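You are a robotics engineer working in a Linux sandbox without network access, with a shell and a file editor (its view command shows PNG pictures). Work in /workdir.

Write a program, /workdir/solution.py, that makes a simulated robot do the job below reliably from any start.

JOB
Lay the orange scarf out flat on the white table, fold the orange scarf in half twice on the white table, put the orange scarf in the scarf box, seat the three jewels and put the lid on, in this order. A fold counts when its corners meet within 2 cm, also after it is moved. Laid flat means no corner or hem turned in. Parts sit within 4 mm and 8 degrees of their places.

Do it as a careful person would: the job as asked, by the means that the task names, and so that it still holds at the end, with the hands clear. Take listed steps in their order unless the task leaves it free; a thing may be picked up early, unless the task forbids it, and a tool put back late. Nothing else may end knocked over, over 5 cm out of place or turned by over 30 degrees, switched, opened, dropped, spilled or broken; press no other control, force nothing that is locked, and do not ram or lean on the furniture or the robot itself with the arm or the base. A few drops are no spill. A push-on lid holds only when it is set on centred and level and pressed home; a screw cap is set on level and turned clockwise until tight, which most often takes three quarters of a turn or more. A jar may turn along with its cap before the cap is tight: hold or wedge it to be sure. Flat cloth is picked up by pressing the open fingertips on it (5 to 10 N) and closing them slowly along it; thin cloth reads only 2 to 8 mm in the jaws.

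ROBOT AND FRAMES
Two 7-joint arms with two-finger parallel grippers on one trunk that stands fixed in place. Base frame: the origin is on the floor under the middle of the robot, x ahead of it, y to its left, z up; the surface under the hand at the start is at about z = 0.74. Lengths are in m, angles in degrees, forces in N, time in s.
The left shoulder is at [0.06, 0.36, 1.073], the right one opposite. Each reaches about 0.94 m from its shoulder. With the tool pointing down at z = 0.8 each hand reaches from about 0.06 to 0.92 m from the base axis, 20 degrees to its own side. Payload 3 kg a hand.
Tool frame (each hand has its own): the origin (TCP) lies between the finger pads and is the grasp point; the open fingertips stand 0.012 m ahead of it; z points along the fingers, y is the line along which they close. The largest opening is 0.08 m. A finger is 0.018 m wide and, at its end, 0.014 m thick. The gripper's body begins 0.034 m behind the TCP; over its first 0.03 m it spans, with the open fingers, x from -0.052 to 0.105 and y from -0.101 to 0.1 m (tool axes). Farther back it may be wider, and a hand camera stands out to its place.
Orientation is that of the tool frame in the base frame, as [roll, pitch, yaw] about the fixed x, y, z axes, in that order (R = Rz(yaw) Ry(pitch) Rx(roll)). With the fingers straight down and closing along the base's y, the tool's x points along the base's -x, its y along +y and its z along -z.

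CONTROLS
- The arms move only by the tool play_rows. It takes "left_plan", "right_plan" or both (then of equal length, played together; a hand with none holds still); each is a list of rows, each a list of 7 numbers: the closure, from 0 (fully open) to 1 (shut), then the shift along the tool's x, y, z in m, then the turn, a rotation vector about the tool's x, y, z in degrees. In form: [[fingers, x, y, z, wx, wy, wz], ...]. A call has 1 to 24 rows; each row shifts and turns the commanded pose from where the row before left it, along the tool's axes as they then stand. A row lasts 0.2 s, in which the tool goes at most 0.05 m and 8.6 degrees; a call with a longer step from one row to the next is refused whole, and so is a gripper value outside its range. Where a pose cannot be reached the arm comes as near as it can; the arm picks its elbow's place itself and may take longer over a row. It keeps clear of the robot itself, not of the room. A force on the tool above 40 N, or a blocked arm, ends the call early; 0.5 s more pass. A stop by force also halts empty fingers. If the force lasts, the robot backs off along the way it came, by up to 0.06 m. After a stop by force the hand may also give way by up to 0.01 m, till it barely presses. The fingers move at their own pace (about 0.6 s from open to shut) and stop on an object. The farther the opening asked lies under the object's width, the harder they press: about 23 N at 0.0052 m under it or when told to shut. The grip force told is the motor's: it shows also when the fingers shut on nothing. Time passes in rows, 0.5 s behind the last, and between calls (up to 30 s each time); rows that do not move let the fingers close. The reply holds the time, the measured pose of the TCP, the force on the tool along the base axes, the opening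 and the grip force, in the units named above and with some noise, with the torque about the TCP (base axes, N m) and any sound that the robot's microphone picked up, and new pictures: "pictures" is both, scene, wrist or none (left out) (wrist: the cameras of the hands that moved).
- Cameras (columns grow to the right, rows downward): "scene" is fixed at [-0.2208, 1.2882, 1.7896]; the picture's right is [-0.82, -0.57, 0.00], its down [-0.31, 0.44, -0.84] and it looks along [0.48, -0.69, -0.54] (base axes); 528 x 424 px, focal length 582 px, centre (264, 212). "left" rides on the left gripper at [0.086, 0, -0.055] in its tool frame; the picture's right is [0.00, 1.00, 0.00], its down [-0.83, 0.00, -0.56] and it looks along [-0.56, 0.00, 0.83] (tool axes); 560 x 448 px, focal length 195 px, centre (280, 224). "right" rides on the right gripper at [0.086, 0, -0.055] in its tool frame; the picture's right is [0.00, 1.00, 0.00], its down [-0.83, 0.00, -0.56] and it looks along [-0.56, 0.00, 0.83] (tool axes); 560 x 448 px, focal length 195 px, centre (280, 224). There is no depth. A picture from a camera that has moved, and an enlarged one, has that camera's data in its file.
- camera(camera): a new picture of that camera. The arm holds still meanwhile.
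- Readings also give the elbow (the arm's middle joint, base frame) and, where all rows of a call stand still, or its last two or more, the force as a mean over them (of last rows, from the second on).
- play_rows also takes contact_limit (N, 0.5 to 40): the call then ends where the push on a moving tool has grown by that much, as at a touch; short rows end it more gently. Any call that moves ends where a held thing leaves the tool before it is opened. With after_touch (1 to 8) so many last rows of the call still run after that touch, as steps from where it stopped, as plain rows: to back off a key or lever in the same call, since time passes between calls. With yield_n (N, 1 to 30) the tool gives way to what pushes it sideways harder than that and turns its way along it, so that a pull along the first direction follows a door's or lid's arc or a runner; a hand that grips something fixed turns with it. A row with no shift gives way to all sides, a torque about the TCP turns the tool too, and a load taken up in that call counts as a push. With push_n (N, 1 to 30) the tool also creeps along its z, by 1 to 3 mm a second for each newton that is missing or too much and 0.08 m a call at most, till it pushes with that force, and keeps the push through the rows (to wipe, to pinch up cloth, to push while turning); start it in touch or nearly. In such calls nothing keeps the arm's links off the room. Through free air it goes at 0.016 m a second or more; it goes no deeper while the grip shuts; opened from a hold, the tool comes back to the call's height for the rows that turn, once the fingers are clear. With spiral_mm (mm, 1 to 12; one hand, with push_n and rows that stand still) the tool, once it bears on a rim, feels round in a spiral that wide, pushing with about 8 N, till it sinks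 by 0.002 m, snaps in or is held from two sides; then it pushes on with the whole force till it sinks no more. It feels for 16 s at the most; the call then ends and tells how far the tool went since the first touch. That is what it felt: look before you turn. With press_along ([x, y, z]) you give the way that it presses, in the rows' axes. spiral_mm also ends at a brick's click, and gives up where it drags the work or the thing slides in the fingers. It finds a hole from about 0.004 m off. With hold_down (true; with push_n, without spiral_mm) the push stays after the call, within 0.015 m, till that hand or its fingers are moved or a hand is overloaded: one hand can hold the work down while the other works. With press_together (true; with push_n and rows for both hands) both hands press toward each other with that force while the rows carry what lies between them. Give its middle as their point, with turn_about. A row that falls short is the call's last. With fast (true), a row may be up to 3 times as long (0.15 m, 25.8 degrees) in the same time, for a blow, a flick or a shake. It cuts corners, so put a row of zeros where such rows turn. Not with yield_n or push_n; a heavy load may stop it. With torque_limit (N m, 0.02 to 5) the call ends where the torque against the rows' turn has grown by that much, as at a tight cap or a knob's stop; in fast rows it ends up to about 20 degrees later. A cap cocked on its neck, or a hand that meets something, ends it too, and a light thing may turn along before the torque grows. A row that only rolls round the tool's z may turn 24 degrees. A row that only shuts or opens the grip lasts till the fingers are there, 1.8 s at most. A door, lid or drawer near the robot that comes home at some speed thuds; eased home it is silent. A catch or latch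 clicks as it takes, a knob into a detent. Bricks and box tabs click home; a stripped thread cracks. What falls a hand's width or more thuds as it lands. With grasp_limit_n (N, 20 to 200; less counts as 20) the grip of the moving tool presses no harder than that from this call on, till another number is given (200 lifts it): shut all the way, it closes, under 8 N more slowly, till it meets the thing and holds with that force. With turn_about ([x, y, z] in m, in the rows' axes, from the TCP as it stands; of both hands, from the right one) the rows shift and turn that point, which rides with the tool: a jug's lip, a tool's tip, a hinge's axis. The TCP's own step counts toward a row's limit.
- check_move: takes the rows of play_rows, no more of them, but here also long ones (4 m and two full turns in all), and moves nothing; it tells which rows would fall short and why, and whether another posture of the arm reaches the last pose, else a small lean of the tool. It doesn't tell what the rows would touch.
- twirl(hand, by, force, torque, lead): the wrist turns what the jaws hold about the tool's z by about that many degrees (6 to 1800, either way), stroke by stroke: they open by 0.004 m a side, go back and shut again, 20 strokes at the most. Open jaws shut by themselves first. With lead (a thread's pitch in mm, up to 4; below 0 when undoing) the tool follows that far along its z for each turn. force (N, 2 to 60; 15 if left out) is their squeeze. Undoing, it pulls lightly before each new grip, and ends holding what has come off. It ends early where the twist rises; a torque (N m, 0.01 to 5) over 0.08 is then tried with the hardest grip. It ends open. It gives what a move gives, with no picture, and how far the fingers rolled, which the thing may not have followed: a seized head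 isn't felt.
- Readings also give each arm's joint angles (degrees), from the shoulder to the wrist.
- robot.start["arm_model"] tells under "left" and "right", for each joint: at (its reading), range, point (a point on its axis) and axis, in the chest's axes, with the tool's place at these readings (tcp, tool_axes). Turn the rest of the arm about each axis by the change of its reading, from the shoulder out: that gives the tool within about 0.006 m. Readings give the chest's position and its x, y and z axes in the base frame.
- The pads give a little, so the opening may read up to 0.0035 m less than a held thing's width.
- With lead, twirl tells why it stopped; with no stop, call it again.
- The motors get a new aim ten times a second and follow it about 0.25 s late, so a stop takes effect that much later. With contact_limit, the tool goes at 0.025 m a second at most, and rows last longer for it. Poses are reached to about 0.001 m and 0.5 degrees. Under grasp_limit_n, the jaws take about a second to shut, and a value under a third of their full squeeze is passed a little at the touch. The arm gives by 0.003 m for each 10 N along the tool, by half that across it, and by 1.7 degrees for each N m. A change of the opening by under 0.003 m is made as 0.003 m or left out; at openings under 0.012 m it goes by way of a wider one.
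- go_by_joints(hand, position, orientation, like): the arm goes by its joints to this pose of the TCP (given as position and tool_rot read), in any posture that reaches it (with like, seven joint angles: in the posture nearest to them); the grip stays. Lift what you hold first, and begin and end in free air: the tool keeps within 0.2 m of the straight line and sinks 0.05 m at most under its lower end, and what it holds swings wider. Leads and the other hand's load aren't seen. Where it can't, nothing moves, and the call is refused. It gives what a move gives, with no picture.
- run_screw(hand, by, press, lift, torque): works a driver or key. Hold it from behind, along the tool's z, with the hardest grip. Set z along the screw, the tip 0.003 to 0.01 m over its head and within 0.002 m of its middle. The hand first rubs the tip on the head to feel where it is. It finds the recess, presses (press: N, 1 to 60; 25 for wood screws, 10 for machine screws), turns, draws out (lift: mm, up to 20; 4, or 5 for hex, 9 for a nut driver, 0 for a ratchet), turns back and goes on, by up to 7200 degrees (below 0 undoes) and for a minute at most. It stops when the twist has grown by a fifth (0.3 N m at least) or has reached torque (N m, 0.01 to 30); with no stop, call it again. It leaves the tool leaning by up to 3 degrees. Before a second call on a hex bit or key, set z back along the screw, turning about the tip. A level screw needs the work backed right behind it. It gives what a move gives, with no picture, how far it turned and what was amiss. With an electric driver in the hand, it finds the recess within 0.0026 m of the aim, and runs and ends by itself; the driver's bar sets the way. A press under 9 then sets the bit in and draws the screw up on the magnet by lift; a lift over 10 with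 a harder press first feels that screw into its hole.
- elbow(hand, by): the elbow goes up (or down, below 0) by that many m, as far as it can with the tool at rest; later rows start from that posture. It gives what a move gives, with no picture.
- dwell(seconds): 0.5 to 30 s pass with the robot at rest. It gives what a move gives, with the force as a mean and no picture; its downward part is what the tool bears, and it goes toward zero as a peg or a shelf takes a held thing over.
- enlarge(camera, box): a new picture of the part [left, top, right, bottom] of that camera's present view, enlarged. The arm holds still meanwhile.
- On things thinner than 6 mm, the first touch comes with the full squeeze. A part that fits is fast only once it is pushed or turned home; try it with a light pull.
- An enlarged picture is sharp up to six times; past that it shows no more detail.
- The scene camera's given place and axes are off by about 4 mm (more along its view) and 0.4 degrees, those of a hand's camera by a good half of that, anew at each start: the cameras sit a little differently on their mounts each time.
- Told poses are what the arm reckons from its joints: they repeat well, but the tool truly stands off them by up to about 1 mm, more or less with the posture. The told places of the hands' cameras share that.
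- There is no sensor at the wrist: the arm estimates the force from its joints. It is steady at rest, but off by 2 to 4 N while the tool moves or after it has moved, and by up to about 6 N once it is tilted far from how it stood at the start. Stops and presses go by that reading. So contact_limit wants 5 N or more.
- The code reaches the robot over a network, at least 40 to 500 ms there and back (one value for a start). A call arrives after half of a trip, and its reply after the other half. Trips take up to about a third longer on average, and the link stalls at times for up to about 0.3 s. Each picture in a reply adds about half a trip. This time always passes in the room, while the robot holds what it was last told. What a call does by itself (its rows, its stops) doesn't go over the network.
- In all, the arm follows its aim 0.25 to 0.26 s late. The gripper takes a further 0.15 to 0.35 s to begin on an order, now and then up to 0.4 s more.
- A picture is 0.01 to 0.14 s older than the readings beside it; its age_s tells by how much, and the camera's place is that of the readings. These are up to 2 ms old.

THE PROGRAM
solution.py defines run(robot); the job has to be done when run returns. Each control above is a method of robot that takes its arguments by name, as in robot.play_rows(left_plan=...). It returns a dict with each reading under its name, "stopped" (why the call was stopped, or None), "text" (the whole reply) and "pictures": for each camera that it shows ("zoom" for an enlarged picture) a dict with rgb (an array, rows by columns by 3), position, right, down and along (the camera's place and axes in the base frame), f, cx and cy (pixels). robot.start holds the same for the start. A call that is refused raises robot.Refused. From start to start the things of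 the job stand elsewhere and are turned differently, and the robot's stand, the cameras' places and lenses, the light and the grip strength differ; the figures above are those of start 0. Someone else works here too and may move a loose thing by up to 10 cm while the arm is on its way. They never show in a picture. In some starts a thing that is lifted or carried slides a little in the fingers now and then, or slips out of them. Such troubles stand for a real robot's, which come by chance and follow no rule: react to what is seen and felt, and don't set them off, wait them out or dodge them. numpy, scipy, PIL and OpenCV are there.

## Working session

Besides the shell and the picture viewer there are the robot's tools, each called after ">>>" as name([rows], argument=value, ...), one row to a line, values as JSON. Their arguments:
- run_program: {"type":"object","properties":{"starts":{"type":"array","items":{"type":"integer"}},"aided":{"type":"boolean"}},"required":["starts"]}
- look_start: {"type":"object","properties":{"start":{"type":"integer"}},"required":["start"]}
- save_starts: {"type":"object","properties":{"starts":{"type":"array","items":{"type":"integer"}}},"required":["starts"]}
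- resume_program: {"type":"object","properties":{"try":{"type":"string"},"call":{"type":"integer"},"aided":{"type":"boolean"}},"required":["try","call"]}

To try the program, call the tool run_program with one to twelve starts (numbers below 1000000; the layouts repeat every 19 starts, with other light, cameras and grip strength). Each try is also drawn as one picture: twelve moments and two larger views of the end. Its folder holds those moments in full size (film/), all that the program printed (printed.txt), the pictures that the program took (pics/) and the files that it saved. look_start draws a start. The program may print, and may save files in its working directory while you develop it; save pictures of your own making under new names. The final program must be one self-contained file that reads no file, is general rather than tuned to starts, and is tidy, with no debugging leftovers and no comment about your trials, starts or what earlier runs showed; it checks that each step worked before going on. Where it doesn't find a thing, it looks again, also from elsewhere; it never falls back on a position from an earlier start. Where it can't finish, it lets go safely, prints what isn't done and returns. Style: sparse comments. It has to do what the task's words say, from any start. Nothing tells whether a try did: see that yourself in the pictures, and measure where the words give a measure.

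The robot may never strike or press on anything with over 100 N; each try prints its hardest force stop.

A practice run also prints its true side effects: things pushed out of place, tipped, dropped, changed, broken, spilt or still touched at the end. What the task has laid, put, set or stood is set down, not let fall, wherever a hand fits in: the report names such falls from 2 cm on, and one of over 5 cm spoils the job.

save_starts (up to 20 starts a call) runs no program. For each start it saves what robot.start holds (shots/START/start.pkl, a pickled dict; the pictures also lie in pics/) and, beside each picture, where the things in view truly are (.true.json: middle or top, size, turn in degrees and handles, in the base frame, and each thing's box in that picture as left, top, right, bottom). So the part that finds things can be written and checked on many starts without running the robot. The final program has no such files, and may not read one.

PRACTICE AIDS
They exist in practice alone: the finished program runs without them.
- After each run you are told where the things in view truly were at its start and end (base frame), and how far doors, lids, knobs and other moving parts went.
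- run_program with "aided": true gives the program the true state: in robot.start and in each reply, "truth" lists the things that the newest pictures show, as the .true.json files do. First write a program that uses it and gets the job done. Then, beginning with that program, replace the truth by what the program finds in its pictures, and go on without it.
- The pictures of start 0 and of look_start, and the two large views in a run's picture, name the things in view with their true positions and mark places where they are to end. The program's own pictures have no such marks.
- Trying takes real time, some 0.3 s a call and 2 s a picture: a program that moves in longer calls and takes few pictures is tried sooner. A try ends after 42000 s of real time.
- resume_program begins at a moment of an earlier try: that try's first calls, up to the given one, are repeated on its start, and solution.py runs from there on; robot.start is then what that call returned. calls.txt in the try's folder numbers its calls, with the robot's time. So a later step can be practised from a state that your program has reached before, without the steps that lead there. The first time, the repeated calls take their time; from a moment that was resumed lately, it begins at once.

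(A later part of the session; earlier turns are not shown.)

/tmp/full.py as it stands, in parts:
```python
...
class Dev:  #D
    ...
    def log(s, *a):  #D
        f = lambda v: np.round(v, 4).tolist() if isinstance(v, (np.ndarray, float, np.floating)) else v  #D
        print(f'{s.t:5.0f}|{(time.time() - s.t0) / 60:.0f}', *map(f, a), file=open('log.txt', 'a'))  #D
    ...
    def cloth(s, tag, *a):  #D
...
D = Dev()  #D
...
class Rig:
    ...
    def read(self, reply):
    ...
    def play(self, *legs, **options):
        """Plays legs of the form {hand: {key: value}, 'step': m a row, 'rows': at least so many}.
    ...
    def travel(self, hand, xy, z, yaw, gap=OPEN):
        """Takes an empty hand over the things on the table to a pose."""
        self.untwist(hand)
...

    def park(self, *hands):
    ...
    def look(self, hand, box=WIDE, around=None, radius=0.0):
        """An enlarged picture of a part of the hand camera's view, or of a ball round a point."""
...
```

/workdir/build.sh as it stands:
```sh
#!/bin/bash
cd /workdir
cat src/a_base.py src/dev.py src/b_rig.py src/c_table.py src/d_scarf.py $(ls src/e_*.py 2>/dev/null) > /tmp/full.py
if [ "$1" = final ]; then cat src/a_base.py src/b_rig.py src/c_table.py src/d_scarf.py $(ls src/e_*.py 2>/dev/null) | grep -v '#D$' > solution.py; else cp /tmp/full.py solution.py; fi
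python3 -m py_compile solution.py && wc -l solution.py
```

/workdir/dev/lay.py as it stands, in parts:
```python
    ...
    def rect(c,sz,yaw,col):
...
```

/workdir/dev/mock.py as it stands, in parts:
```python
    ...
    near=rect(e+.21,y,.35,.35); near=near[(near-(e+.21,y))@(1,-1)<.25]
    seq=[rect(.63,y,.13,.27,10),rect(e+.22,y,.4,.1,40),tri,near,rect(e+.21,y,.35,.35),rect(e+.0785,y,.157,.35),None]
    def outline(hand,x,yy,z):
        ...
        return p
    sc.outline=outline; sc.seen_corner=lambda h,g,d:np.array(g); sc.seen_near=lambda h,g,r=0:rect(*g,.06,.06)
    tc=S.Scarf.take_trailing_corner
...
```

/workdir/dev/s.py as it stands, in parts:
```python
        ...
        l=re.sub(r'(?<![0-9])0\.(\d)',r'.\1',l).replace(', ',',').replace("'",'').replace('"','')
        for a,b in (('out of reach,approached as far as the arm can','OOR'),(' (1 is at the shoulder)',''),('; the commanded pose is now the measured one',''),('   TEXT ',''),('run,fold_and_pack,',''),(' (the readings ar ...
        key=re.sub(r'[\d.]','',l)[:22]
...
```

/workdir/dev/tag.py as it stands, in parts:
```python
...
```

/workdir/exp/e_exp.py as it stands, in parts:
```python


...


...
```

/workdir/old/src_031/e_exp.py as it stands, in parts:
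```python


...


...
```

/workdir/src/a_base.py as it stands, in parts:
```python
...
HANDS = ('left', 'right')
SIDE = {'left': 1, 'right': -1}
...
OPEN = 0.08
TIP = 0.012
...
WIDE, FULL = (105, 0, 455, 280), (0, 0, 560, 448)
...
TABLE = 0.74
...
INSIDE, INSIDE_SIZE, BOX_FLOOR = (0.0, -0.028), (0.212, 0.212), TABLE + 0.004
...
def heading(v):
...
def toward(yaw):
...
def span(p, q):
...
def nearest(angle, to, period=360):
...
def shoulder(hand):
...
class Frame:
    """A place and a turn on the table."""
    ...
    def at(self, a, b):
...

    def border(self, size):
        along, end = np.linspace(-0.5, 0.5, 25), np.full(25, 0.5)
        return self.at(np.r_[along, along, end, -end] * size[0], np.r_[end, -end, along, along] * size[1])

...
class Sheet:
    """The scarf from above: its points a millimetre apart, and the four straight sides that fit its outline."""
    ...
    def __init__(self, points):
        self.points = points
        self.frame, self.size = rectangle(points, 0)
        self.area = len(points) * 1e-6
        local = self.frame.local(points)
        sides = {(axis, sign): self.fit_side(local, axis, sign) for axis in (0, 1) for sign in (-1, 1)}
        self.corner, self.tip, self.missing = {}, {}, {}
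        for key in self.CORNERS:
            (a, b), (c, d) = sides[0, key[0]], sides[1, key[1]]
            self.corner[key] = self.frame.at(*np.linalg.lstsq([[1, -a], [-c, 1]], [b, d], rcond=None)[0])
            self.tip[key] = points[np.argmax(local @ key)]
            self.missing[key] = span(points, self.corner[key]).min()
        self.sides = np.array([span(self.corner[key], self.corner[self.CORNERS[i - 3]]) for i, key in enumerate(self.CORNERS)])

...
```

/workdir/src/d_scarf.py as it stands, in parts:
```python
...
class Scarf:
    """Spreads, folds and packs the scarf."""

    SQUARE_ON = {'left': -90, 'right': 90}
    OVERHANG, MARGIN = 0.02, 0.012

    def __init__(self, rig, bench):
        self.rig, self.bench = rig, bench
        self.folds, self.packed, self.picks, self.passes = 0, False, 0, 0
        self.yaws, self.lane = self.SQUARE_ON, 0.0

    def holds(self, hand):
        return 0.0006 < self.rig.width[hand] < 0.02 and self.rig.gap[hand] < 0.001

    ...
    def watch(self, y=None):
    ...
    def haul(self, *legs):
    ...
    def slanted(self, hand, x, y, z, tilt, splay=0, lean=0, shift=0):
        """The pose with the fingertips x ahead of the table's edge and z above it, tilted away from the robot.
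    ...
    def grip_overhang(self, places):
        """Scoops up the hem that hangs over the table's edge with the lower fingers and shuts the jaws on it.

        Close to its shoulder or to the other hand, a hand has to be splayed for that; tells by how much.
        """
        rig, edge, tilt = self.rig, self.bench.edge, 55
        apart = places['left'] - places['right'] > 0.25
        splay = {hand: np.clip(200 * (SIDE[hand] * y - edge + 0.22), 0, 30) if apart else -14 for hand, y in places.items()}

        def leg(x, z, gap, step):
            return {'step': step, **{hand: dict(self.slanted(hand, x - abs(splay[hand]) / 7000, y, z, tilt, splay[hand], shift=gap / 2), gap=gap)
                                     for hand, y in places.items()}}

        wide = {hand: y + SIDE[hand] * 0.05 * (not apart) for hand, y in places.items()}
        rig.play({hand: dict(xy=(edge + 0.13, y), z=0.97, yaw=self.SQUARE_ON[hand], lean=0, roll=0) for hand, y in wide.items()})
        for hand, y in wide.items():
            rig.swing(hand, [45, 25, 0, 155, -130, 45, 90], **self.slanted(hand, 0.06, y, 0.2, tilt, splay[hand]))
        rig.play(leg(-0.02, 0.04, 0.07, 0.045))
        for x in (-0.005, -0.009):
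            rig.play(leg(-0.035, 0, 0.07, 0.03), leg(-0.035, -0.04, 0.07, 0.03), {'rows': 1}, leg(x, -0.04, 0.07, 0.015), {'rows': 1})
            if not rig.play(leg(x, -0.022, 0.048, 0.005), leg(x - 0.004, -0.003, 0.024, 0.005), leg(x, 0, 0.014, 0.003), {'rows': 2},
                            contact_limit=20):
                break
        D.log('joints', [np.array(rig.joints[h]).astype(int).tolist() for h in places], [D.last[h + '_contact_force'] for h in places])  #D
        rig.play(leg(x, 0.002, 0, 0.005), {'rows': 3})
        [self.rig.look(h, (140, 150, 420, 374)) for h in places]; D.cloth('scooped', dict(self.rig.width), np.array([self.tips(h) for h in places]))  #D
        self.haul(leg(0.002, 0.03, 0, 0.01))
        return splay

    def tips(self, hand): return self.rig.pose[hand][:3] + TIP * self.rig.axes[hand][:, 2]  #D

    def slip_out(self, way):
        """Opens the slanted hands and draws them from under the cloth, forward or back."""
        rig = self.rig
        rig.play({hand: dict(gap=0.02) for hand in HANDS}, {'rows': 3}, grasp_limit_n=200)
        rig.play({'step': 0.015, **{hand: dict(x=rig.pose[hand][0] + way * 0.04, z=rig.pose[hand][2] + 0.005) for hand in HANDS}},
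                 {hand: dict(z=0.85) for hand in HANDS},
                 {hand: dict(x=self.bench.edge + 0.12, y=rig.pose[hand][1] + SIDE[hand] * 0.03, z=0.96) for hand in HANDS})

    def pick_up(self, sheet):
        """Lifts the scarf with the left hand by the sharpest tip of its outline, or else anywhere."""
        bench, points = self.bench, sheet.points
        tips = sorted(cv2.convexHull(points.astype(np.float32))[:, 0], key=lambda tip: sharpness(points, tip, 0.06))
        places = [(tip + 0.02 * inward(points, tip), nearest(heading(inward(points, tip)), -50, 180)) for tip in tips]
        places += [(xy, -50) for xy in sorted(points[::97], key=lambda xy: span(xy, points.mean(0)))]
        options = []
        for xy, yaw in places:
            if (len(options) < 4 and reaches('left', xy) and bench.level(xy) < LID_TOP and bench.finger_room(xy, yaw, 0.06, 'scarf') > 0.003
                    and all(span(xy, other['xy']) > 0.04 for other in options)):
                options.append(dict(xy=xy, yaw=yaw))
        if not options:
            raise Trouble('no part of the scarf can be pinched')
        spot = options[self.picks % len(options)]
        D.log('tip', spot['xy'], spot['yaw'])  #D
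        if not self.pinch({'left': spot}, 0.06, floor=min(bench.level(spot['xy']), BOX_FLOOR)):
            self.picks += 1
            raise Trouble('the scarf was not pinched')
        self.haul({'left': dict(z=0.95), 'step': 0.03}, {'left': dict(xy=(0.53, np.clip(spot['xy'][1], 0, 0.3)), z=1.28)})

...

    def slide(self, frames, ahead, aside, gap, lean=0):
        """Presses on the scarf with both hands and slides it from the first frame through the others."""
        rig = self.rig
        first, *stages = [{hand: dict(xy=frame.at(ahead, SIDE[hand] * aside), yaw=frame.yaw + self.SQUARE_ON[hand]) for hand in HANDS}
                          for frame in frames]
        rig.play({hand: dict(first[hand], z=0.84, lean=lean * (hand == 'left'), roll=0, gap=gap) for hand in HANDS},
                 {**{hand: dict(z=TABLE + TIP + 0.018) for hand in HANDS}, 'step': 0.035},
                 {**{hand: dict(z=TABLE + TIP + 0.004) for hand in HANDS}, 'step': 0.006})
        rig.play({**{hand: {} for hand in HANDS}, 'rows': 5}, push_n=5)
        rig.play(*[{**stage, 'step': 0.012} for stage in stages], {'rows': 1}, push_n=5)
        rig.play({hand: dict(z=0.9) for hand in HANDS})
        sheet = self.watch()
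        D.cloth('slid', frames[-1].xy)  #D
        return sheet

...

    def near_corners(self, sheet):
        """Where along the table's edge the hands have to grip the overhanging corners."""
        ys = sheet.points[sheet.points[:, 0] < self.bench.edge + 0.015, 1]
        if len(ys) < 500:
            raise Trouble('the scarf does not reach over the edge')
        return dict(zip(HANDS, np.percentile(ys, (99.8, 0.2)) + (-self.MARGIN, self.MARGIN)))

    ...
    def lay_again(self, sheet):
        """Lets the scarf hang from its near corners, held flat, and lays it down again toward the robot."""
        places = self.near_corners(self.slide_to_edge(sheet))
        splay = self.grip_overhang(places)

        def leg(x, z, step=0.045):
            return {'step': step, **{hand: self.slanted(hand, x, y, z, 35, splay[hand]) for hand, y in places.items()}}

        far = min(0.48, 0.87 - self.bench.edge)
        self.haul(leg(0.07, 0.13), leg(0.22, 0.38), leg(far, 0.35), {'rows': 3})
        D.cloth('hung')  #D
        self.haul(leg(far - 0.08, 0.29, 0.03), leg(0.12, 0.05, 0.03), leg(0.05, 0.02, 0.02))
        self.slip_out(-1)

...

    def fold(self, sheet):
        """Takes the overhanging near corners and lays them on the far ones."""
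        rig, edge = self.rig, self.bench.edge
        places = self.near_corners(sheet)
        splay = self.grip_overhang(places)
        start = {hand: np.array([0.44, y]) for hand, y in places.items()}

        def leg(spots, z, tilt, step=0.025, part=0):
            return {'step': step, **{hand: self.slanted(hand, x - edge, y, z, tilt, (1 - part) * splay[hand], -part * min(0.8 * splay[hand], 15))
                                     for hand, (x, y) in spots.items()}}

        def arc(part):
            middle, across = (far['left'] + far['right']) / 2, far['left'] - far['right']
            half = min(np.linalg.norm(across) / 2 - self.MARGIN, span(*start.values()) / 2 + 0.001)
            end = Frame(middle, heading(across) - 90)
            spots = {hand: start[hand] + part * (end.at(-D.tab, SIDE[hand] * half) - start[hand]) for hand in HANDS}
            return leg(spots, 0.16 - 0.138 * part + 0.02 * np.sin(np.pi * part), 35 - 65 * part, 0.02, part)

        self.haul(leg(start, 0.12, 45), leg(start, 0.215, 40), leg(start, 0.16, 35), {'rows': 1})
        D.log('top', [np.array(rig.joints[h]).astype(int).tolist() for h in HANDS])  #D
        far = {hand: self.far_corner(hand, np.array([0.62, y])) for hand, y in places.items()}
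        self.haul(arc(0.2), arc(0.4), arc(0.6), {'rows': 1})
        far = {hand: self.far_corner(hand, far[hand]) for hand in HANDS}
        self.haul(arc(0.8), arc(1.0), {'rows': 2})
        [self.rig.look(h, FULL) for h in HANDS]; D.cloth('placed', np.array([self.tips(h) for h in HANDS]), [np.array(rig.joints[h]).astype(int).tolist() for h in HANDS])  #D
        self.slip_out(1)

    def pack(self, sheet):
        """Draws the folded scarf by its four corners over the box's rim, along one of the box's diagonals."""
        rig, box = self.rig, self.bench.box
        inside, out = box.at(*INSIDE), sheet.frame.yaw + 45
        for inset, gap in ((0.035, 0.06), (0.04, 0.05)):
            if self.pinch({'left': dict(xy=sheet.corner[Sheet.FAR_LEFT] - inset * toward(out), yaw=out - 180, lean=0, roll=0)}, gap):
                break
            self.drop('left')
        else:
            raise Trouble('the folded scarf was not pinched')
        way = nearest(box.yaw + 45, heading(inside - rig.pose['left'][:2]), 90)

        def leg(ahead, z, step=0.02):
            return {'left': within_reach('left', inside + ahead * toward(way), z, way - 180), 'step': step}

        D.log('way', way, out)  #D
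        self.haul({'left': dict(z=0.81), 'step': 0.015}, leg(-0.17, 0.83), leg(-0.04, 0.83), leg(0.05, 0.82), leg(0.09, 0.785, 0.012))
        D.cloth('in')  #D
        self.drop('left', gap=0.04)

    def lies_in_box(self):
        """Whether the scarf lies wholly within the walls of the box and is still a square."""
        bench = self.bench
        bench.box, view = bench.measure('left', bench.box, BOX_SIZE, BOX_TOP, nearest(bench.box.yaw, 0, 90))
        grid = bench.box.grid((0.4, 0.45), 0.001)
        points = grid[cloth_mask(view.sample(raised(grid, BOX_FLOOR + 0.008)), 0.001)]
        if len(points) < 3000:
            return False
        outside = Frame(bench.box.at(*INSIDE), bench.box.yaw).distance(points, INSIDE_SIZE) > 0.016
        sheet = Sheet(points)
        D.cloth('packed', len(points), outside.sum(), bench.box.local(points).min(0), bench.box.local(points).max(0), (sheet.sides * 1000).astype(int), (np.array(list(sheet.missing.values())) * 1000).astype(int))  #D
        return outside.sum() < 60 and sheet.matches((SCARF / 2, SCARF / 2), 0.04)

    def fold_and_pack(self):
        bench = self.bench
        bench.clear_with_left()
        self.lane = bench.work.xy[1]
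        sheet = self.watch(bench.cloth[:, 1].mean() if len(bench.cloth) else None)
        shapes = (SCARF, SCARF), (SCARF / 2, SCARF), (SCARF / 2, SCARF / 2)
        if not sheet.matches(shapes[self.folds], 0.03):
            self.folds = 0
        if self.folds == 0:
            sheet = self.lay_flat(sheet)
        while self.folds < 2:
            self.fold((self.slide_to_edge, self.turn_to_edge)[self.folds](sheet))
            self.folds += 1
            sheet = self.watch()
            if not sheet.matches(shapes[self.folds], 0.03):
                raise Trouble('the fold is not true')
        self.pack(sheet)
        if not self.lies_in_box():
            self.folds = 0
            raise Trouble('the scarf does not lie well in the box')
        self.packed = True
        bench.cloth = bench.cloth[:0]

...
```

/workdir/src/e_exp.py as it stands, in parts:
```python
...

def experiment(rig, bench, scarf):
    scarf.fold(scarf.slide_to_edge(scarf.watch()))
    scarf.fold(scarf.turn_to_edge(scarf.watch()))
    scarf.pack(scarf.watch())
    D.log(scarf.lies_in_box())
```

View /workdir/pics/b.png

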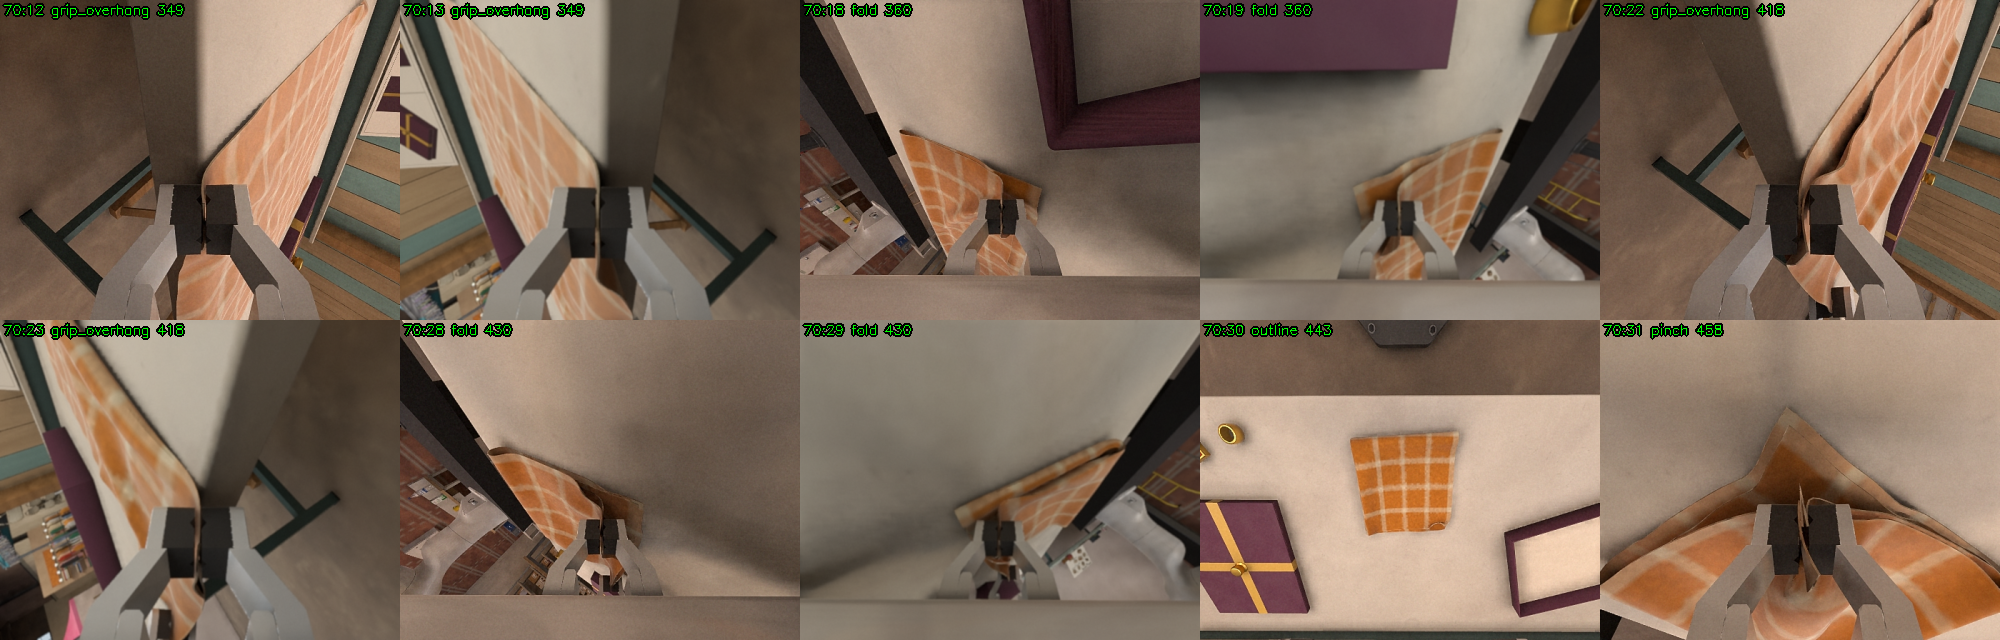

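View /workdir/pics/a.png

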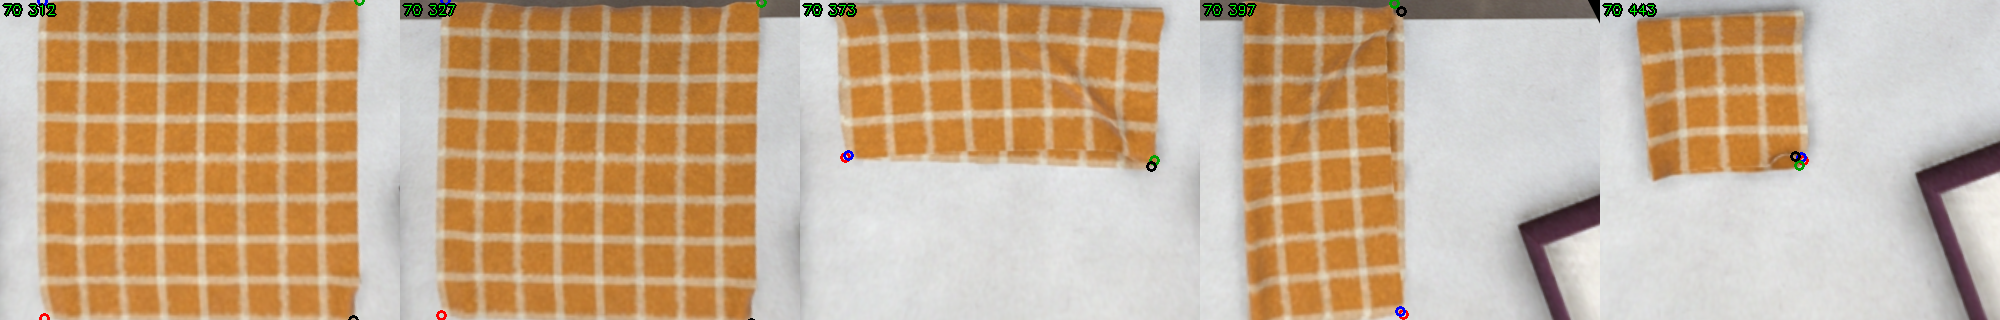

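```bash
cd /workdir && python3 - <<'EOF'
p='src/d_scarf.py'; s=open(p).read()
def rep(a,b):
    global s
    assert s.count(a)==1,(a,s.count(a)); s=s.replace(a,b)
def between(a,b,new):
    global s
    i=s.index(a); j=s.index(b,i); s=s[:i]+new+s[j:]
rep("""        apart = places['left'] - places['right'] > 0.25
        splay = {hand: np.clip(200 * (SIDE[hand] * y - edge + 0.22), 0, 30) if apart else -14 for hand, y in places.items()}
""","""        close = 0 < np.ptp(list(places.values())) < 0.25
        splay = {hand: -14 if close else np.clip(200 * (SIDE[hand] * y - edge + 0.22), 0, 30) for hand, y in places.items()}
        clear = -0.035 if len(places) == 2 else -0.045
""")
rep("0.05 * (not apart)","0.05 * close")
rep("leg(-0.035, 0, 0.07, 0.03), leg(-0.035, -0.04, 0.07, 0.03)","leg(clear, 0, 0.07, 0.03), leg(clear, -0.04, 0.07, 0.03)")
between("    def slip_out(","    def pick_up(",'''    def slip_out(self, hands, way):
        """Opens the slanted hands and draws them from under the cloth, the way that they lean."""
        rig = self.rig
        rig.play({hand: dict(gap=0.02) for hand in hands}, {'rows': 3}, grasp_limit_n=200)
        rig.play({'step': 0.015, **{hand: dict(xy=rig.pose[hand][:2] + 0.04 * toward(way), z=rig.pose[hand][2] + 0.005) for hand in hands}},
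                 {hand: dict(z=0.85) for hand in hands},
                 {hand: dict(x=max(rig.pose[hand][0], self.bench.edge + 0.12), y=rig.pose[hand][1] + SIDE[hand] * 0.03, z=0.96)
                  for hand in hands})

''')
rep("self.slip_out(-1)","self.slip_out(HANDS, 180)"); rep("self.slip_out(1)","self.slip_out(HANDS, 0)")
between("    def slide(","    def near_corners(",'''    def slide(self, frames, spots, gap):
        """Presses on the scarf and slides it from the first frame through the others.

        Each hand's spot is its place and its yaw in those frames, and its lean.
        """
        rig = self.rig
        first, *stages = [{hand: dict(xy=frame.at(a, b), yaw=frame.yaw + yaw, lean=lean) for hand, (a, b, yaw, lean) in spots.items()}
                          for frame in frames]
        rig.play({hand: dict(first[hand], z=0.84, roll=0, gap=gap) for hand in spots},
                 {**{hand: dict(z=TABLE + TIP + 0.02) for hand in spots}, 'step': 0.035},
                 {**{hand: dict(z=TABLE + TIP + 0.004) for hand in spots}, 'step': 0.006})
        rig.play({**{hand: {} for hand in spots}, 'rows': 5}, push_n=5)
        rig.play(*[{**stage, 'step': 0.012} for stage in stages], {'rows': 1}, push_n=5)
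        rig.play({hand: dict(z=0.9) for hand in spots})
        sheet = self.watch()
        D.cloth('slid', frames[-1].xy)  #D
        return sheet

    def slide_to_edge(self, sheet):
        """Slides the spread scarf till its near hem hangs over the table's edge."""
        left, right = sheet.tip[Sheet.NEAR_LEFT], sheet.tip[Sheet.NEAR_RIGHT]
        hem = Frame((left + right) / 2, heading(left - right) - 90)
        spots = {hand: (0.048, SIDE[hand] * (span(left, right) / 2 - 0.035), self.SQUARE_ON[hand], 0) for hand in HANDS}
        return self.slide([hem, Frame((self.bench.edge - self.OVERHANG, self.lane))], spots, 0.004)

    def turn_to_edge(self, sheet):
        """Turns the halved scarf so that its hems lie on the left, and slides its end over the table's edge."""
        edge = self.bench.edge
        turned = Frame((edge + 0.18, self.lane - np.clip(self.lane, -0.02, 0.02)), 90)
        end = Frame((edge - self.OVERHANG + sheet.sides[::2].mean() / 2, self.lane - np.clip(self.lane, -0.11, 0.11)), 90)
        spots = {'left': (0, 0.12, -90, 15), 'right': (0, -0.12, 90, 0)}
        return self.slide(Frame(sheet.middle, sheet.frame.yaw).turning_to(turned) + [end], spots, OPEN)

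    def corners_to_edge(self, sheet):
        """Turns the folded scarf so that its four corners point at the robot, and slides them over the table's edge."""
        edge, diagonal = self.bench.edge, sheet.tip[Sheet.FAR_LEFT] - sheet.middle
        y = self.lane - np.clip(self.lane, -0.07, 0.07)
        frames = Frame(sheet.middle, heading(diagonal)).turning_to(Frame((edge + 0.135, y), 180))
        return self.slide(frames + [Frame((edge - 0.03 + np.linalg.norm(diagonal), y), 180)], {'left': (0.02, 0, -180, 0)}, OPEN)

''')
rep("""    def near_corners(self, sheet):""","""    def near_corners(self, sheet, margin):""")
rep("(-self.MARGIN, self.MARGIN)","(-margin, margin)")
rep("self.near_corners(self.slide_to_edge(sheet))","self.near_corners(self.slide_to_edge(sheet), 0.012)")
rep("        places = self.near_corners(sheet)\n","        places = self.near_corners(sheet, margin)\n")
rep("def fold(self, sheet):","def fold(self, sheet, margin):")
rep("""            half = min(np.linalg.norm(across) / 2 - self.MARGIN, span(*start.values()) / 2 + 0.001)
""","""            half = span(*start.values()) / 2
            half += np.clip(np.linalg.norm(across) / 2 - margin - half, -0.003, 0.001)
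""")
rep("    OVERHANG, MARGIN = 0.02, 0.012\n","    OVERHANG = 0.02\n")
rep("self.fold((self.slide_to_edge, self.turn_to_edge)[self.folds](sheet))","self.fold((self.slide_to_edge, self.turn_to_edge)[self.folds](sheet), (0.012, 0.015)[self.folds])")
between("    def pack(","    def lies_in_box(",'''    def pack(self, sheet):
        """Lifts the folded scarf by its four overhanging corners and lays it down along a diagonal of the box."""
        edge, box = self.bench.edge, self.bench.box
        y = np.mean(list(self.near_corners(sheet, 0).values()))
        self.grip_overhang({'left': y})
        inside = box.at(*INSIDE)
        way = nearest(box.yaw + 45, 180 + heading(inside - shoulder('left')), 90)

        def leg(ahead, z, step=0.02):
            x, y = inside + ahead * toward(way)
            return {'left': self.slanted('left', x - edge, y, z, 27, way - 180), 'step': step}

        D.log('way', way, inside, box.yaw)  #D
        self.haul({'left': self.slanted('left', 0.05, y, 0.14, 45), 'step': 0.025},
                  {'left': self.slanted('left', 0.13, y, 0.31, 30), 'step': 0.03}, leg(-0.13, 0.31, 0.035), {'rows': 4})
        self.rig.look('left', FULL); D.cloth('hung', np.array(self.rig.joints['left']).astype(int))  #D
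        self.haul(leg(-0.125, 0.235), leg(-0.06, 0.175), leg(0.01, 0.11), leg(0.055, 0.07), leg(0.085, 0.052, 0.012), {'rows': 2})
        self.rig.look('left', FULL); D.cloth('in', self.tips('left'))  #D
        self.slip_out(['left'], way)

''')
rep("        self.pack(sheet)\n","        self.pack(self.corners_to_edge(sheet))\n")
open(p,'w').write(s)
p='src/a_base.py'; s=open(p).read()
rep("""    def border(self, size):""",'''    def turning_to(self, other):
        """Frames that lead to the other one; they shift in the first half of the turn."""
        return [Frame(self.xy + min(2 * part, 1) * (other.xy - self.xy), self.yaw + part * (other.yaw - self.yaw))
                for part in np.linspace(0, 1, 2 + int(abs(other.yaw - self.yaw) / 7.5))]

    def border(self, size):''')
rep("        self.sides = np.array([span(","        self.middle = np.mean(list(self.corner.values()), 0)\n        self.sides = np.array([span(")
open(p,'w').write(s)
p='src/e_exp.py'; s=open(p).read()
s=s[:s.index('def experiment')]+'''def experiment(rig, bench, scarf):
    scarf.pack(scarf.corners_to_edge(scarf.watch()))
    D.log(scarf.lies_in_box())
'''
open(p,'w').write(s)
EOF
./build.sh; grep -E ' 44[0-9]\.[0-9] s' runs/037_start70/calls.txt; head -2 runs/037_start70/calls.txt; ls exp
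```

```text
1461 solution.py
202 443.2 s play_rows
203 443.4 s enlarge
204 449.2 s play_rows
1 2.4 s play_rows
2 2.6 s enlarge
e_exp.py
e_probe.py
e_probe2.py
e_z_031.py
state10.pkl
state70.pkl
```

```bash
cd /workdir && python3 - <<'EOF'
p='dev/mock.py'; s=open(p).read()
i=s.index("    seq=[rect("); j=s.index("    sc.outline=outline")
s=s[:i]+'''    on=lambda p:p[p[:,0]>e+.003]
    seq=[rect(.63,y,.13,.27,10),rect(e+.22,y,.4,.1,40),tri,near,on(rect(e+.155,y,.35,.35)),rect(e+.21,y,.35,.35),on(rect(e+.155,y,.35,.35)),rect(.54,y,.175,.35),on(rect(e+.155,0,.35,.175)),rect(.54,0,.175,.175),on(rect(e+.094,y*.4,.175,.175,45))]
    def outline(hand,x,yy,z):
        rig.travel(hand,(e+x,yy),z,0,gap=.08); ro.thing=.002
        return seq.pop(0) if len(seq)>1 else seq[0]
    sc.watch=lambda yy=None:(rig.park('right'),S.Sheet(outline('left',.12,sc.lane,1.13)))[1]
    sc.far_corner=lambda h,g:np.array([.63,g[1]+.012*S.SIDE[h]])
'''+s[j:]
open(p,'w').write(s)
p='src/e_exp.py'; s=open(p).read()
s=s[:s.index('def experiment')]+'''def experiment(rig, bench, scarf):
    scarf.fold(scarf.slide_to_edge(scarf.watch()), 0.012)
    scarf.fold(scarf.turn_to_edge(scarf.watch()), 0.015)
    scarf.pack(scarf.corners_to_edge(scarf.watch()))
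    D.log(scarf.lies_in_box())
'''
open(p,'w').write(s)
EOF
./build.sh; mkdir -p /tmp/w; cd /tmp/w && python3 /workdir/dev/mock.py 0 1 8 11 12 13 17 2>&1 | tail -12
```

```text
1463 solution.py
    ~~~~~~~~~~~~~~~~^^
  File "/workdir/solution.py", line 1361, in fold_and_pack
    sheet = self.lay_flat(sheet)
  File "/workdir/solution.py", line 1283, in lay_flat
    self.lay_again(sheet)
    ~~~~~~~~~~~~~~^^^^^^^
  File "/workdir/solution.py", line 1265, in lay_again
    splay = self.grip_overhang(places)
  File "/workdir/solution.py", line 1086, in grip_overhang
    D.log('joints', [np.array(rig.joints[h]).astype(int).tolist() for h in places], [D.last[h + '_contact_force'] for h in places])  #D
                                                                                     ~~~~~~^^^^^^^^^^^^^^^^^^^^^^
KeyError: 'left_contact_force'
```

```bash
cd /workdir && sed -i "s/D.last\[h + '_contact_force'\]/D.last.get(h + '_contact_force')/" src/d_scarf.py && ./build.sh; cd /tmp/w && python3 /workdir/dev/mock.py 0 1 8 11 12 13 17 2>&1 | tail -12
```

```text
1463 solution.py
0 ok 0.421 -0.057 381 546 {}
1 ok 0.371 0.031 377 543 {}
8 ok 0.421 0.068 360 532 {}
11 ok 0.421 -0.061 379 542 {}
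12 ok 0.371 -0.138 401 537 {}
13 ok 0.421 -0.006 356 528 {}
17 ok 0.421 -0.119 381 553 {}
```

>>> resume_program(try="034_start70", call=117, aided=true)

```text
start 70: the program ran to its end; ended at 458 s after 88 calls; force stops 0; side effects: none; picture: runs/038_start70/film.png
truly, at the start (base frame, m): orange scarf middle [0.664, -0.002, 0.761], its own corners [[0.662, 0.105, 0.741], [0.753, 0.035, 0.741], [0.572, -0.147, 0.741], [0.681, 0.059, 0.8]], 21% lying open; white table top [0.685, 0.04, 0.74], turned 0.0 degrees; scarf box inside top [0.714, 0.354, 0.744], turned 110.0 degrees; scarf box middle [0.704, 0.38, 0.763], turned 20.0 degrees; scarf box lid middle [0.723, -0.319, 0.761], turned -142.0 degrees; scarf ring middle [0.47, -0.285, 0.752], turned 46.0 degrees; round brooch middle [0.471, 0.092, 0.749], turned 144.0 degrees; square brooch middle [0.495, -0.361, 0.749], turned -63.0 degrees
truly, at the end (base frame, m): orange scarf middle [0.709, 0.353, 0.747], its own corners [[0.606, 0.409, 0.745], [0.607, 0.41, 0.745], [0.604, 0.414, 0.752], [0.607, 0.407, 0.757]], 26% lying open; white table top [0.685, 0.04, 0.74], turned 0.0 degrees; scarf box inside top [0.714, 0.354, 0.744], turned 110.0 degrees; scarf box middle [0.704, 0.38, 0.763], turned 20.0 degrees; scarf box lid middle [0.723, -0.366, 0.761], turned -90.0 degrees; scarf ring middle [0.47, -0.285, 0.752], turned 46.0 degrees; round brooch middle [0.499, 0.518, 0.749], turned 144.0 degrees; square brooch middle [0.495, -0.361, 0.749], turned -63.0 degrees
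```

```bash
cd /workdir; python3 dev/s.py 038 all 'watch|scooped|placed|hung|way| in |packed|TROUBLE|CRASH|TEXT|K' 230; python3 dev/tag.py 038 70 'watch|hung| in |packed' cols=5 w=400
```

```text
== 70
272|0 watch 1.015 sides [351,352,352,351] miss [0,6,13,5] 0 T [[.792,-.178,.741],[.443,-.181,.741],[.442,.168,.743],[.794,.162,.741]] .99 d [340,349,349,352,490,492]
287|1 watch .943 sides [349,324,353,331] miss [0,0,12,7] 0 T [[.747,-.182,.741],[.401,-.179,.728],[.4,.169,.742],[.753,.159,.741]] .97 d [341,346,348,353,488,493]
307|3 scooped {L: .002,R: .0016} [[.4164,.1552,.7447],[.4165,-.1709,.743]] T [[.744,-.182,.741],[.398,-.177,.756],[.402,.167,.755],[.75,.159,.741]] .97 d [341,344,346,348,486,488]
319|6 placed [[.6143,.1483,.7614],[.6008,-.1717,.7615]] [[1,52,20,86,-7,72,-67],[8,47,9,92,1,69,-73]] T [[.628,-.181,.741],[.612,-.177,.781],[.624,.16,.778],[.637,.154,.742]] .49 d [38,43,334,335,337,343]
333|8 watch .505 sides [357,172,346,176] miss [1,5,2,0] -2 T [[.628,-.182,.741],[.627,-.185,.742],[.636,.159,.753],[.638,.155,.742]] .49 d [3,11,337,340,341,344]
356|11 watch .472 sides [176,334,174,323] miss [0,1,4,4] 0 T [[.743,.085,.741],[.745,.085,.742],[.403,.082,.73],[.414,.084,.726]] .5 d [2,11,329,331,340,342]
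379|13 scooped {L: .0032,R: .0024} [[.4152,.071,.744],[.4159,-.0747,.7444]] T [[.743,.085,.741],[.745,.084,.742],[.399,.083,.758],[.409,.076,.748]] .5 d [2,15,334,336,344,346]
390|17 placed [[.613,.0708,.7618],[.6212,-.0691,.7625]] [[10,52,13,84,10,67,-72],[10,54,14,81,10,69,-71]] T [[.634,.085,.741],[.636,.085,.742],[.623,.083,.779],[.617,.076,.77]] .25 d [2,12,34,35,39,39]
404|19 watch .262 sides [178,177,178,180] miss [7,2,1,5] 2 T [[.634,.085,.741],[.636,.085,.741],[.645,.087,.745],[.636,.081,.754]] .25 d [2,10,11,13,13,14]
419|22 watch .254 sides [177,178,180,177] miss [1,31,5,2] -44 T [[.403,-.003,.74],[.402,-.002,.741],[.394,.003,.745],[.405,.001,.753]] .27 d [1,10,11,12,13,13]
434|23 scooped {L: .0064,R: .08} [[.4173,-.0014,.7432]] T [[.405,-.003,.749],[.403,-.002,.751],[.396,.002,.756],[.396,-.001,.756]] .27 d [3,3,8,9,11,12]
436|24 way 155.4323 [.7144,.3539] 20.4323
443|27 hung [19,30,-20,87,29,41,-128] T [[.826,.299,1.064],[.826,.3,1.067],[.825,.305,1.074],[.823,.301,1.074]] .1 d [3,4,7,8,10,11]
449|29 in [.6373,.3908,.7922] T [[.63,.393,.805],[.63,.394,.807],[.629,.398,.814],[.628,.395,.815]] .25 d [2,3,8,8,10,10]
458|30 packed 31686 0 [-.0965,-.1245] [.0925,.0665] [172,180,178,179] [4,1,2,1] T [[.606,.409,.745],[.607,.41,.745],[.604,.414,.752],[.607,.407,.757]] .26 d [1,8,8,9,12,12]
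```

View /workdir/pics/a.png

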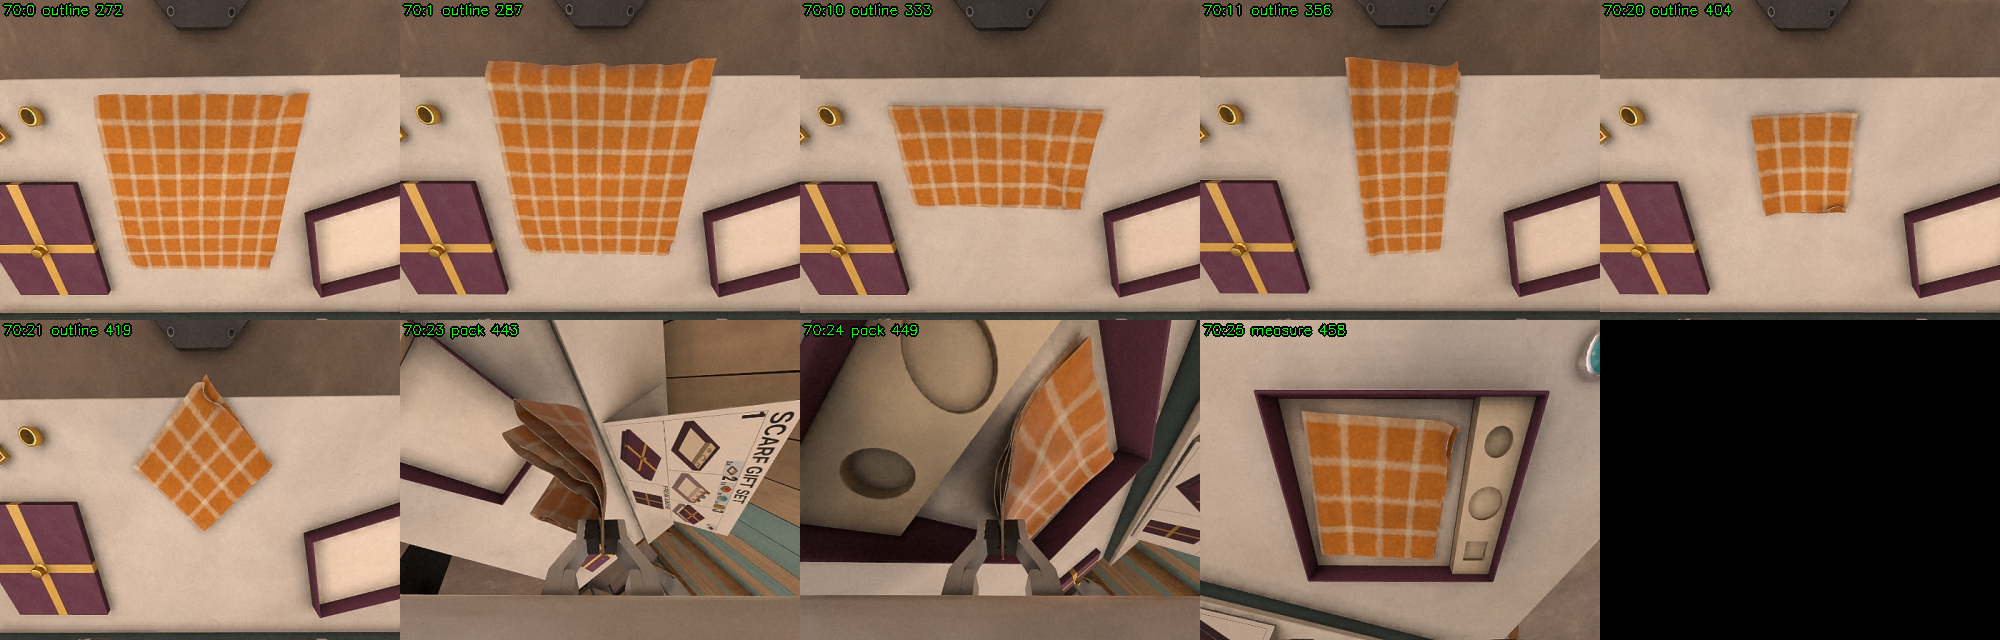

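```bash
cd /workdir && rm src/e_exp.py; for s in 78 79; do echo == $s; awk '/packed/{f=1} f' runs/034_start$s/log.txt | sed -E 's/ T \[\[.*\]\] / /; s/, /,/g; s/([^0-9])0\./\1./g' | grep -E 'lid|packed|TROUBLE' | grep -v Trying | head -16 | cut -c1-260; done
```

```text
== 78
  403|43 packed 30883 0 [-.1115,-.1255] [.0885,.0695] [150,201,205,150] [0,0,35,5] .25 d [19,24,31,32,43,55]
  438|45 TROUBLE stopped in row 5 (right hand): the held thing left the tool; the commanded pose is now the measured one ['run','seat','bring_to_left','move','take_jewel','grip','play'] {'left': [.361,.6,1.051,-.3,-.2,.0],'right': [.491,-.311,.822,21.9,-.1,.0]
  450|45 survey .371 [.633,.0895] box [.6896,.3765] 49.4053 ([.689,.376,.763],49.0,0) lid [.7169,-.3646] -88.1631 ([.716,-.364,.761],92.0,0) {'square brooch': [.464,-.426],'round brooch': [.494,-.31]}
  519|47 TROUBLE stopped in row 5 (right hand): the held thing left the tool; the commanded pose is now the measured one ['run','seat','bring_to_left','move','take_jewel','grip','play'] {'left': [.36,.6,1.05,-.3,-.2,.0],'right': [.464,-.428,.822,35.898,.5,-.2]
  531|48 survey .371 [.633,.0895] box [.6893,.3756] 49.4963 ([.689,.375,.763],49.0,0) lid [.7174,-.3644] -88.1606 ([.716,-.364,.761],92.0,0) {'square brooch': [.462,-.433]}
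  593|50 lid [.7172,-.3637] -88.1558 ([.716,-.364,.761],92.0,0)
  598|50 grip lid .0229 [.7178,-.3643,.7778,91.5009,-.1,-.5] ([.718,-.364,.761],92.0,0)
  608|51 set down lid [.5205,-.003]
  628|51 lid [.5211,-.0025] .4827 ([.521,-.003,.761],.0,0)
  634|52 grip lid .023 [.5215,-.0023,.7764,.1002,-.1,-.1] ([.521,-.002,.762],.0,0)
  643|52 insert lid [.6894,.3757] [.6897,.3759,.8249,-130.6,-.2,.0] -.0019 ([.69,.376,.808],-129.0,0) ([.689,.375,.763],49.0,0)
  660|54 spiral lid [.69,.3798,.8201,-129.514,-.5002,1.5999] .0029 ([.692,.381,.805],-133.0,6) ([.703,.345,.763],51.0,0)
  660|54 TROUBLE the lid did not go into its place ['run','close_box','insert'] {'left': [.69,.38,.82,-129.514,-.5,1.6],'right': [.359,-.598,1.05,-.2,.0,-.1]} {'left': .023,'right': .08}
  697|57 survey .371 [.633,.0895] box [.6894,.3757] 49.5809 ([.694,.049,.763],87.0,0) lid [.5211,-.0025] .4827 ([.596,.195,.788],-73.0,11) {}
  703|57 TROUBLE the box or the lid is not where it was ['run','close_box','measure'] {'left': [.689,.374,1.0,-130.0,.2,.0],'right': [.362,-.598,1.05,.3,.0,-.0]} {'left': .08,'right': .08}
While letting go: the lid did not touch the table.
== 79
  843|97 packed 37539 0 [-.1015,-.1215] [.1075,.0855] [205,192,188,188] [5,18,0,10] .27 d [14,16,30,44,56,67]
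  973|109 lid [.7341,-.3889] 85.1421 ([.733,-.389,.761],85.0,0)
  980|110 grip lid .0229 [.734,-.3895,.7769,85.0998,.1,-.1] ([.733,-.389,.761],85.0,0)
  993|111 set down lid [.524,.005]
 1003|111 lid [.5247,.0038] .0701 ([.524,.005,.761],.0,0)
 1010|111 grip lid .0229 [.5253,.004,.7769,.1998,.1,-.1] ([.524,.004,.761],.0,0)
 1018|112 insert lid [.6972,.3976] [.6976,.3974,.8255,-12.5,.0,-.1] -.0025 ([.696,.398,.807],-14.0,0) ([.697,.398,.763],168.0,0)
 1027|114 spiral lid [.6947,.3974,.815,-11.4175,1.0002,-.9998] .008 ([.695,.398,.798],-13.0,5) ([.698,.397,.763],167.0,0)
 1038|115 pressed lid .0096 ([.695,.398,.798],-13.0,5) ([.698,.397,.763],167.0,0)
 1047|116 grip lid .0229 [.6962,.3976,.8164,-11.3147,1.4001,-.5998] ([.695,.398,.798],-13.0,5)
 1049|116 TROUBLE the lid is not home ['run','close_box'] {'left': [.696,.397,.878,-11.316,1.3,-.7],'right': [.358,-.599,1.052,.1,.0,-.3]} {'left': .0229,'right': .08}
 1060|117 set down lid [.689,.08]
 1092|119 survey .371 [.6365,.0375] box [.6972,.3976] 167.7087 ([.698,.397,.763],167.0,0) lid [.689,.08] 90.0 ([.689,.082,.761],-92.0,0) {}
 1104|119 lid [.6896,.0809] 88.2117 ([.689,.082,.761],-92.0,0)
 1111|119 grip lid .0229 [.6899,.0815,.7774,-91.6,.0,.0] ([.689,.082,.762],-92.0,0)
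 1113|120 TROUBLE stopped in row 4 (left hand): the held thing left the tool; the commanded pose is now the measured one ['run','close_box','take_lid','grip','play'] {'left': [.69,.082,.839,-91.6,.0,.0],'right': [.361,-.599,1.051,-.101,.2,-.2]} {'left': .0,'ri
```

```bash
cd /workdir && grep -h -B2 'TROUBLE a hand did not' runs/034_start*/log.txt | grep -E 'TEXT|TROUBLE' | sed -E 's/, /,/g; s/([^0-9])0\./\1./g; s/out of reach,approached as far as the arm can//' | cut -c1-250 | head -24; echo; grep -h TROUBLE runs/034_start*/log.txt | sed -E "s/^.*TROUBLE //; s/ \{.*//; s/[0-9]+/N/g" | sort | uniq -c | sort -rn | cut -c1-200
```

```text
  157|14    TEXT ['left hand : row 18 (row 18: the arm would meet the other arm; short by .041 m and .0 degrees)']
  157|14 TROUBLE a hand did not reach its pose ['run','fold_and_pack','lay_flat','open_out','take_trailing_corner','haul','play'] {'left': [.31,-.222,1.178,-50.1,.2,.0],'right': [.36,-.599,1.05,-.2,-.1,-.1]} {'left': .0018,'right': .0798}
  463|49    TEXT ['right hand : row 9 (row 9: the arm is stretched; short by .03 m and 1.0 degrees)']
  463|49 TROUBLE a hand did not reach its pose ['run','fold_and_pack','lay_flat','open_out','take_trailing_corner','pinch','play'] {'left': [.781,.176,.851,-50.191,13.271,-11.493],'right': [.779,.009,.87,15.107,.3,1.3]} {'left': .0027,'right': .0479}
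  780|125    TEXT ['left hand : row 7 (row 7: the arm would meet the other arm; short by .024 m and .0 degrees)']
  780|125 TROUBLE a hand did not reach its pose ['run','fold_and_pack','lay_flat','open_out','take_apex','pinch','play'] {'left': [.62,-.168,.892,-41.821,12.0,-.098],'right': [.48,-.35,.78,.2,.0,-.2]} {'left': .044,'right': .0022}
  810|101    TEXT ['right hand : row 8 (row 8: the arm is stretched; short by .018 m and .0 degrees)']
  810|101 TROUBLE a hand did not reach its pose ['run','fold_and_pack','lay_flat','open_out','take_trailing_corner','pinch','play'] {'left': [.73,.302,.849,-49.947,13.596,-11.868],'right': [.713,.118,.865,1.098,-.1,1.2]} {'left': .0037,'right': .0479

     14 stopped in row N (left hand): the force on the tool passed its limit at N N (the readings are from after the stop); the commanded pose is now the measured one ['run', 'fold_and_pack', 'lay_fla
     10 the box or the lid is not where it was ['run', 'close_box', 'measure']
      3 the scarf does not lie well in the box ['run', 'fold_and_pack']
      3 the ring was missed ['run', 'fold_and_pack', 'clear_with_left', 'move', 'take_jewel', 'grip']
      3 stopped in row N (left hand): the force on the tool passed its limit at N N (the readings are from after the stop); the commanded pose is now the measured one ['run', 'fold_and_pack', 'lay_fla
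      2 stopped in row N (right hand): the held thing left the tool; the commanded pose is now the measured one ['run', 'seat', 'bring_to_left', 'move', 'take_jewel', 'grip', 'play']
      2 stopped in row N (right hand): the force on the tool passed its limit at N N (the readings are from after the stop); the commanded pose is now the measured one ['run', 'fold_and_pack', 'lay_fl
      2 stopped in row N (left hand): the held thing left the tool; the commanded pose is now the measured one ['run', 'seat', 'take_jewel', 'grip', 'play']
      2 a hand did not reach its pose ['run', 'fold_and_pack', 'lay_flat', 'open_out', 'take_trailing_corner', 'pinch', 'play']
      1 the trailing corner was not pinched ['run', 'fold_and_pack', 'lay_flat', 'open_out', 'take_trailing_corner']
      1 the scarf slipped from the fingers ['run', 'fold_and_pack', 'lay_flat', 'lay_again', 'grip_overhang', 'haul']
      1 the ring is not seated ['run', 'seat']
      1 the middle of the scarf was not pinched ['run', 'fold_and_pack', 'first_fold']
      1 the lid was missed ['run', 'close_box', 'take_lid', 'grip']
      1 the lid was missed ['clear_with_right', 'move', 'take_lid', 'grip']
      1 the lid is not home ['run', 'close_box']
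      1 the lid did not go into its place ['run', 'close_box', 'insert']
      1 the fold is not true ['run', 'fold_and_pack']
      1 stopped in row N (right hand): the held thing left the tool; the commanded pose is now the measured one ['run', 'close_box', 'bring_to_left', 'move', 'take_lid', 'grip', 'play']
      1 stopped in row N (right hand): the held thing left the tool; the commanded pose is now the measured one ['clear_with_right', 'move', 'take_lid', 'grip', 'play']
      1 stopped in row N (left hand): the held thing left the tool; the commanded pose is now the measured one ['run', 'close_box', 'take_lid', 'grip', 'play']
      1 stopped in row N (left hand): the force on the tool passed its limit at N N (the readings are from after the stop); the commanded pose is now the measured one ['run', 'close_box', 'take_lid', 
      1 a hand did not reach its pose ['run', 'fold_and_pack', 'lay_flat', 'open_out', 'take_trailing_corner', 'haul', 'play']
      1 a hand did not reach its pose ['run', 'fold_and_pack', 'lay_flat', 'open_out', 'take_apex', 'pinch', 'play']
```

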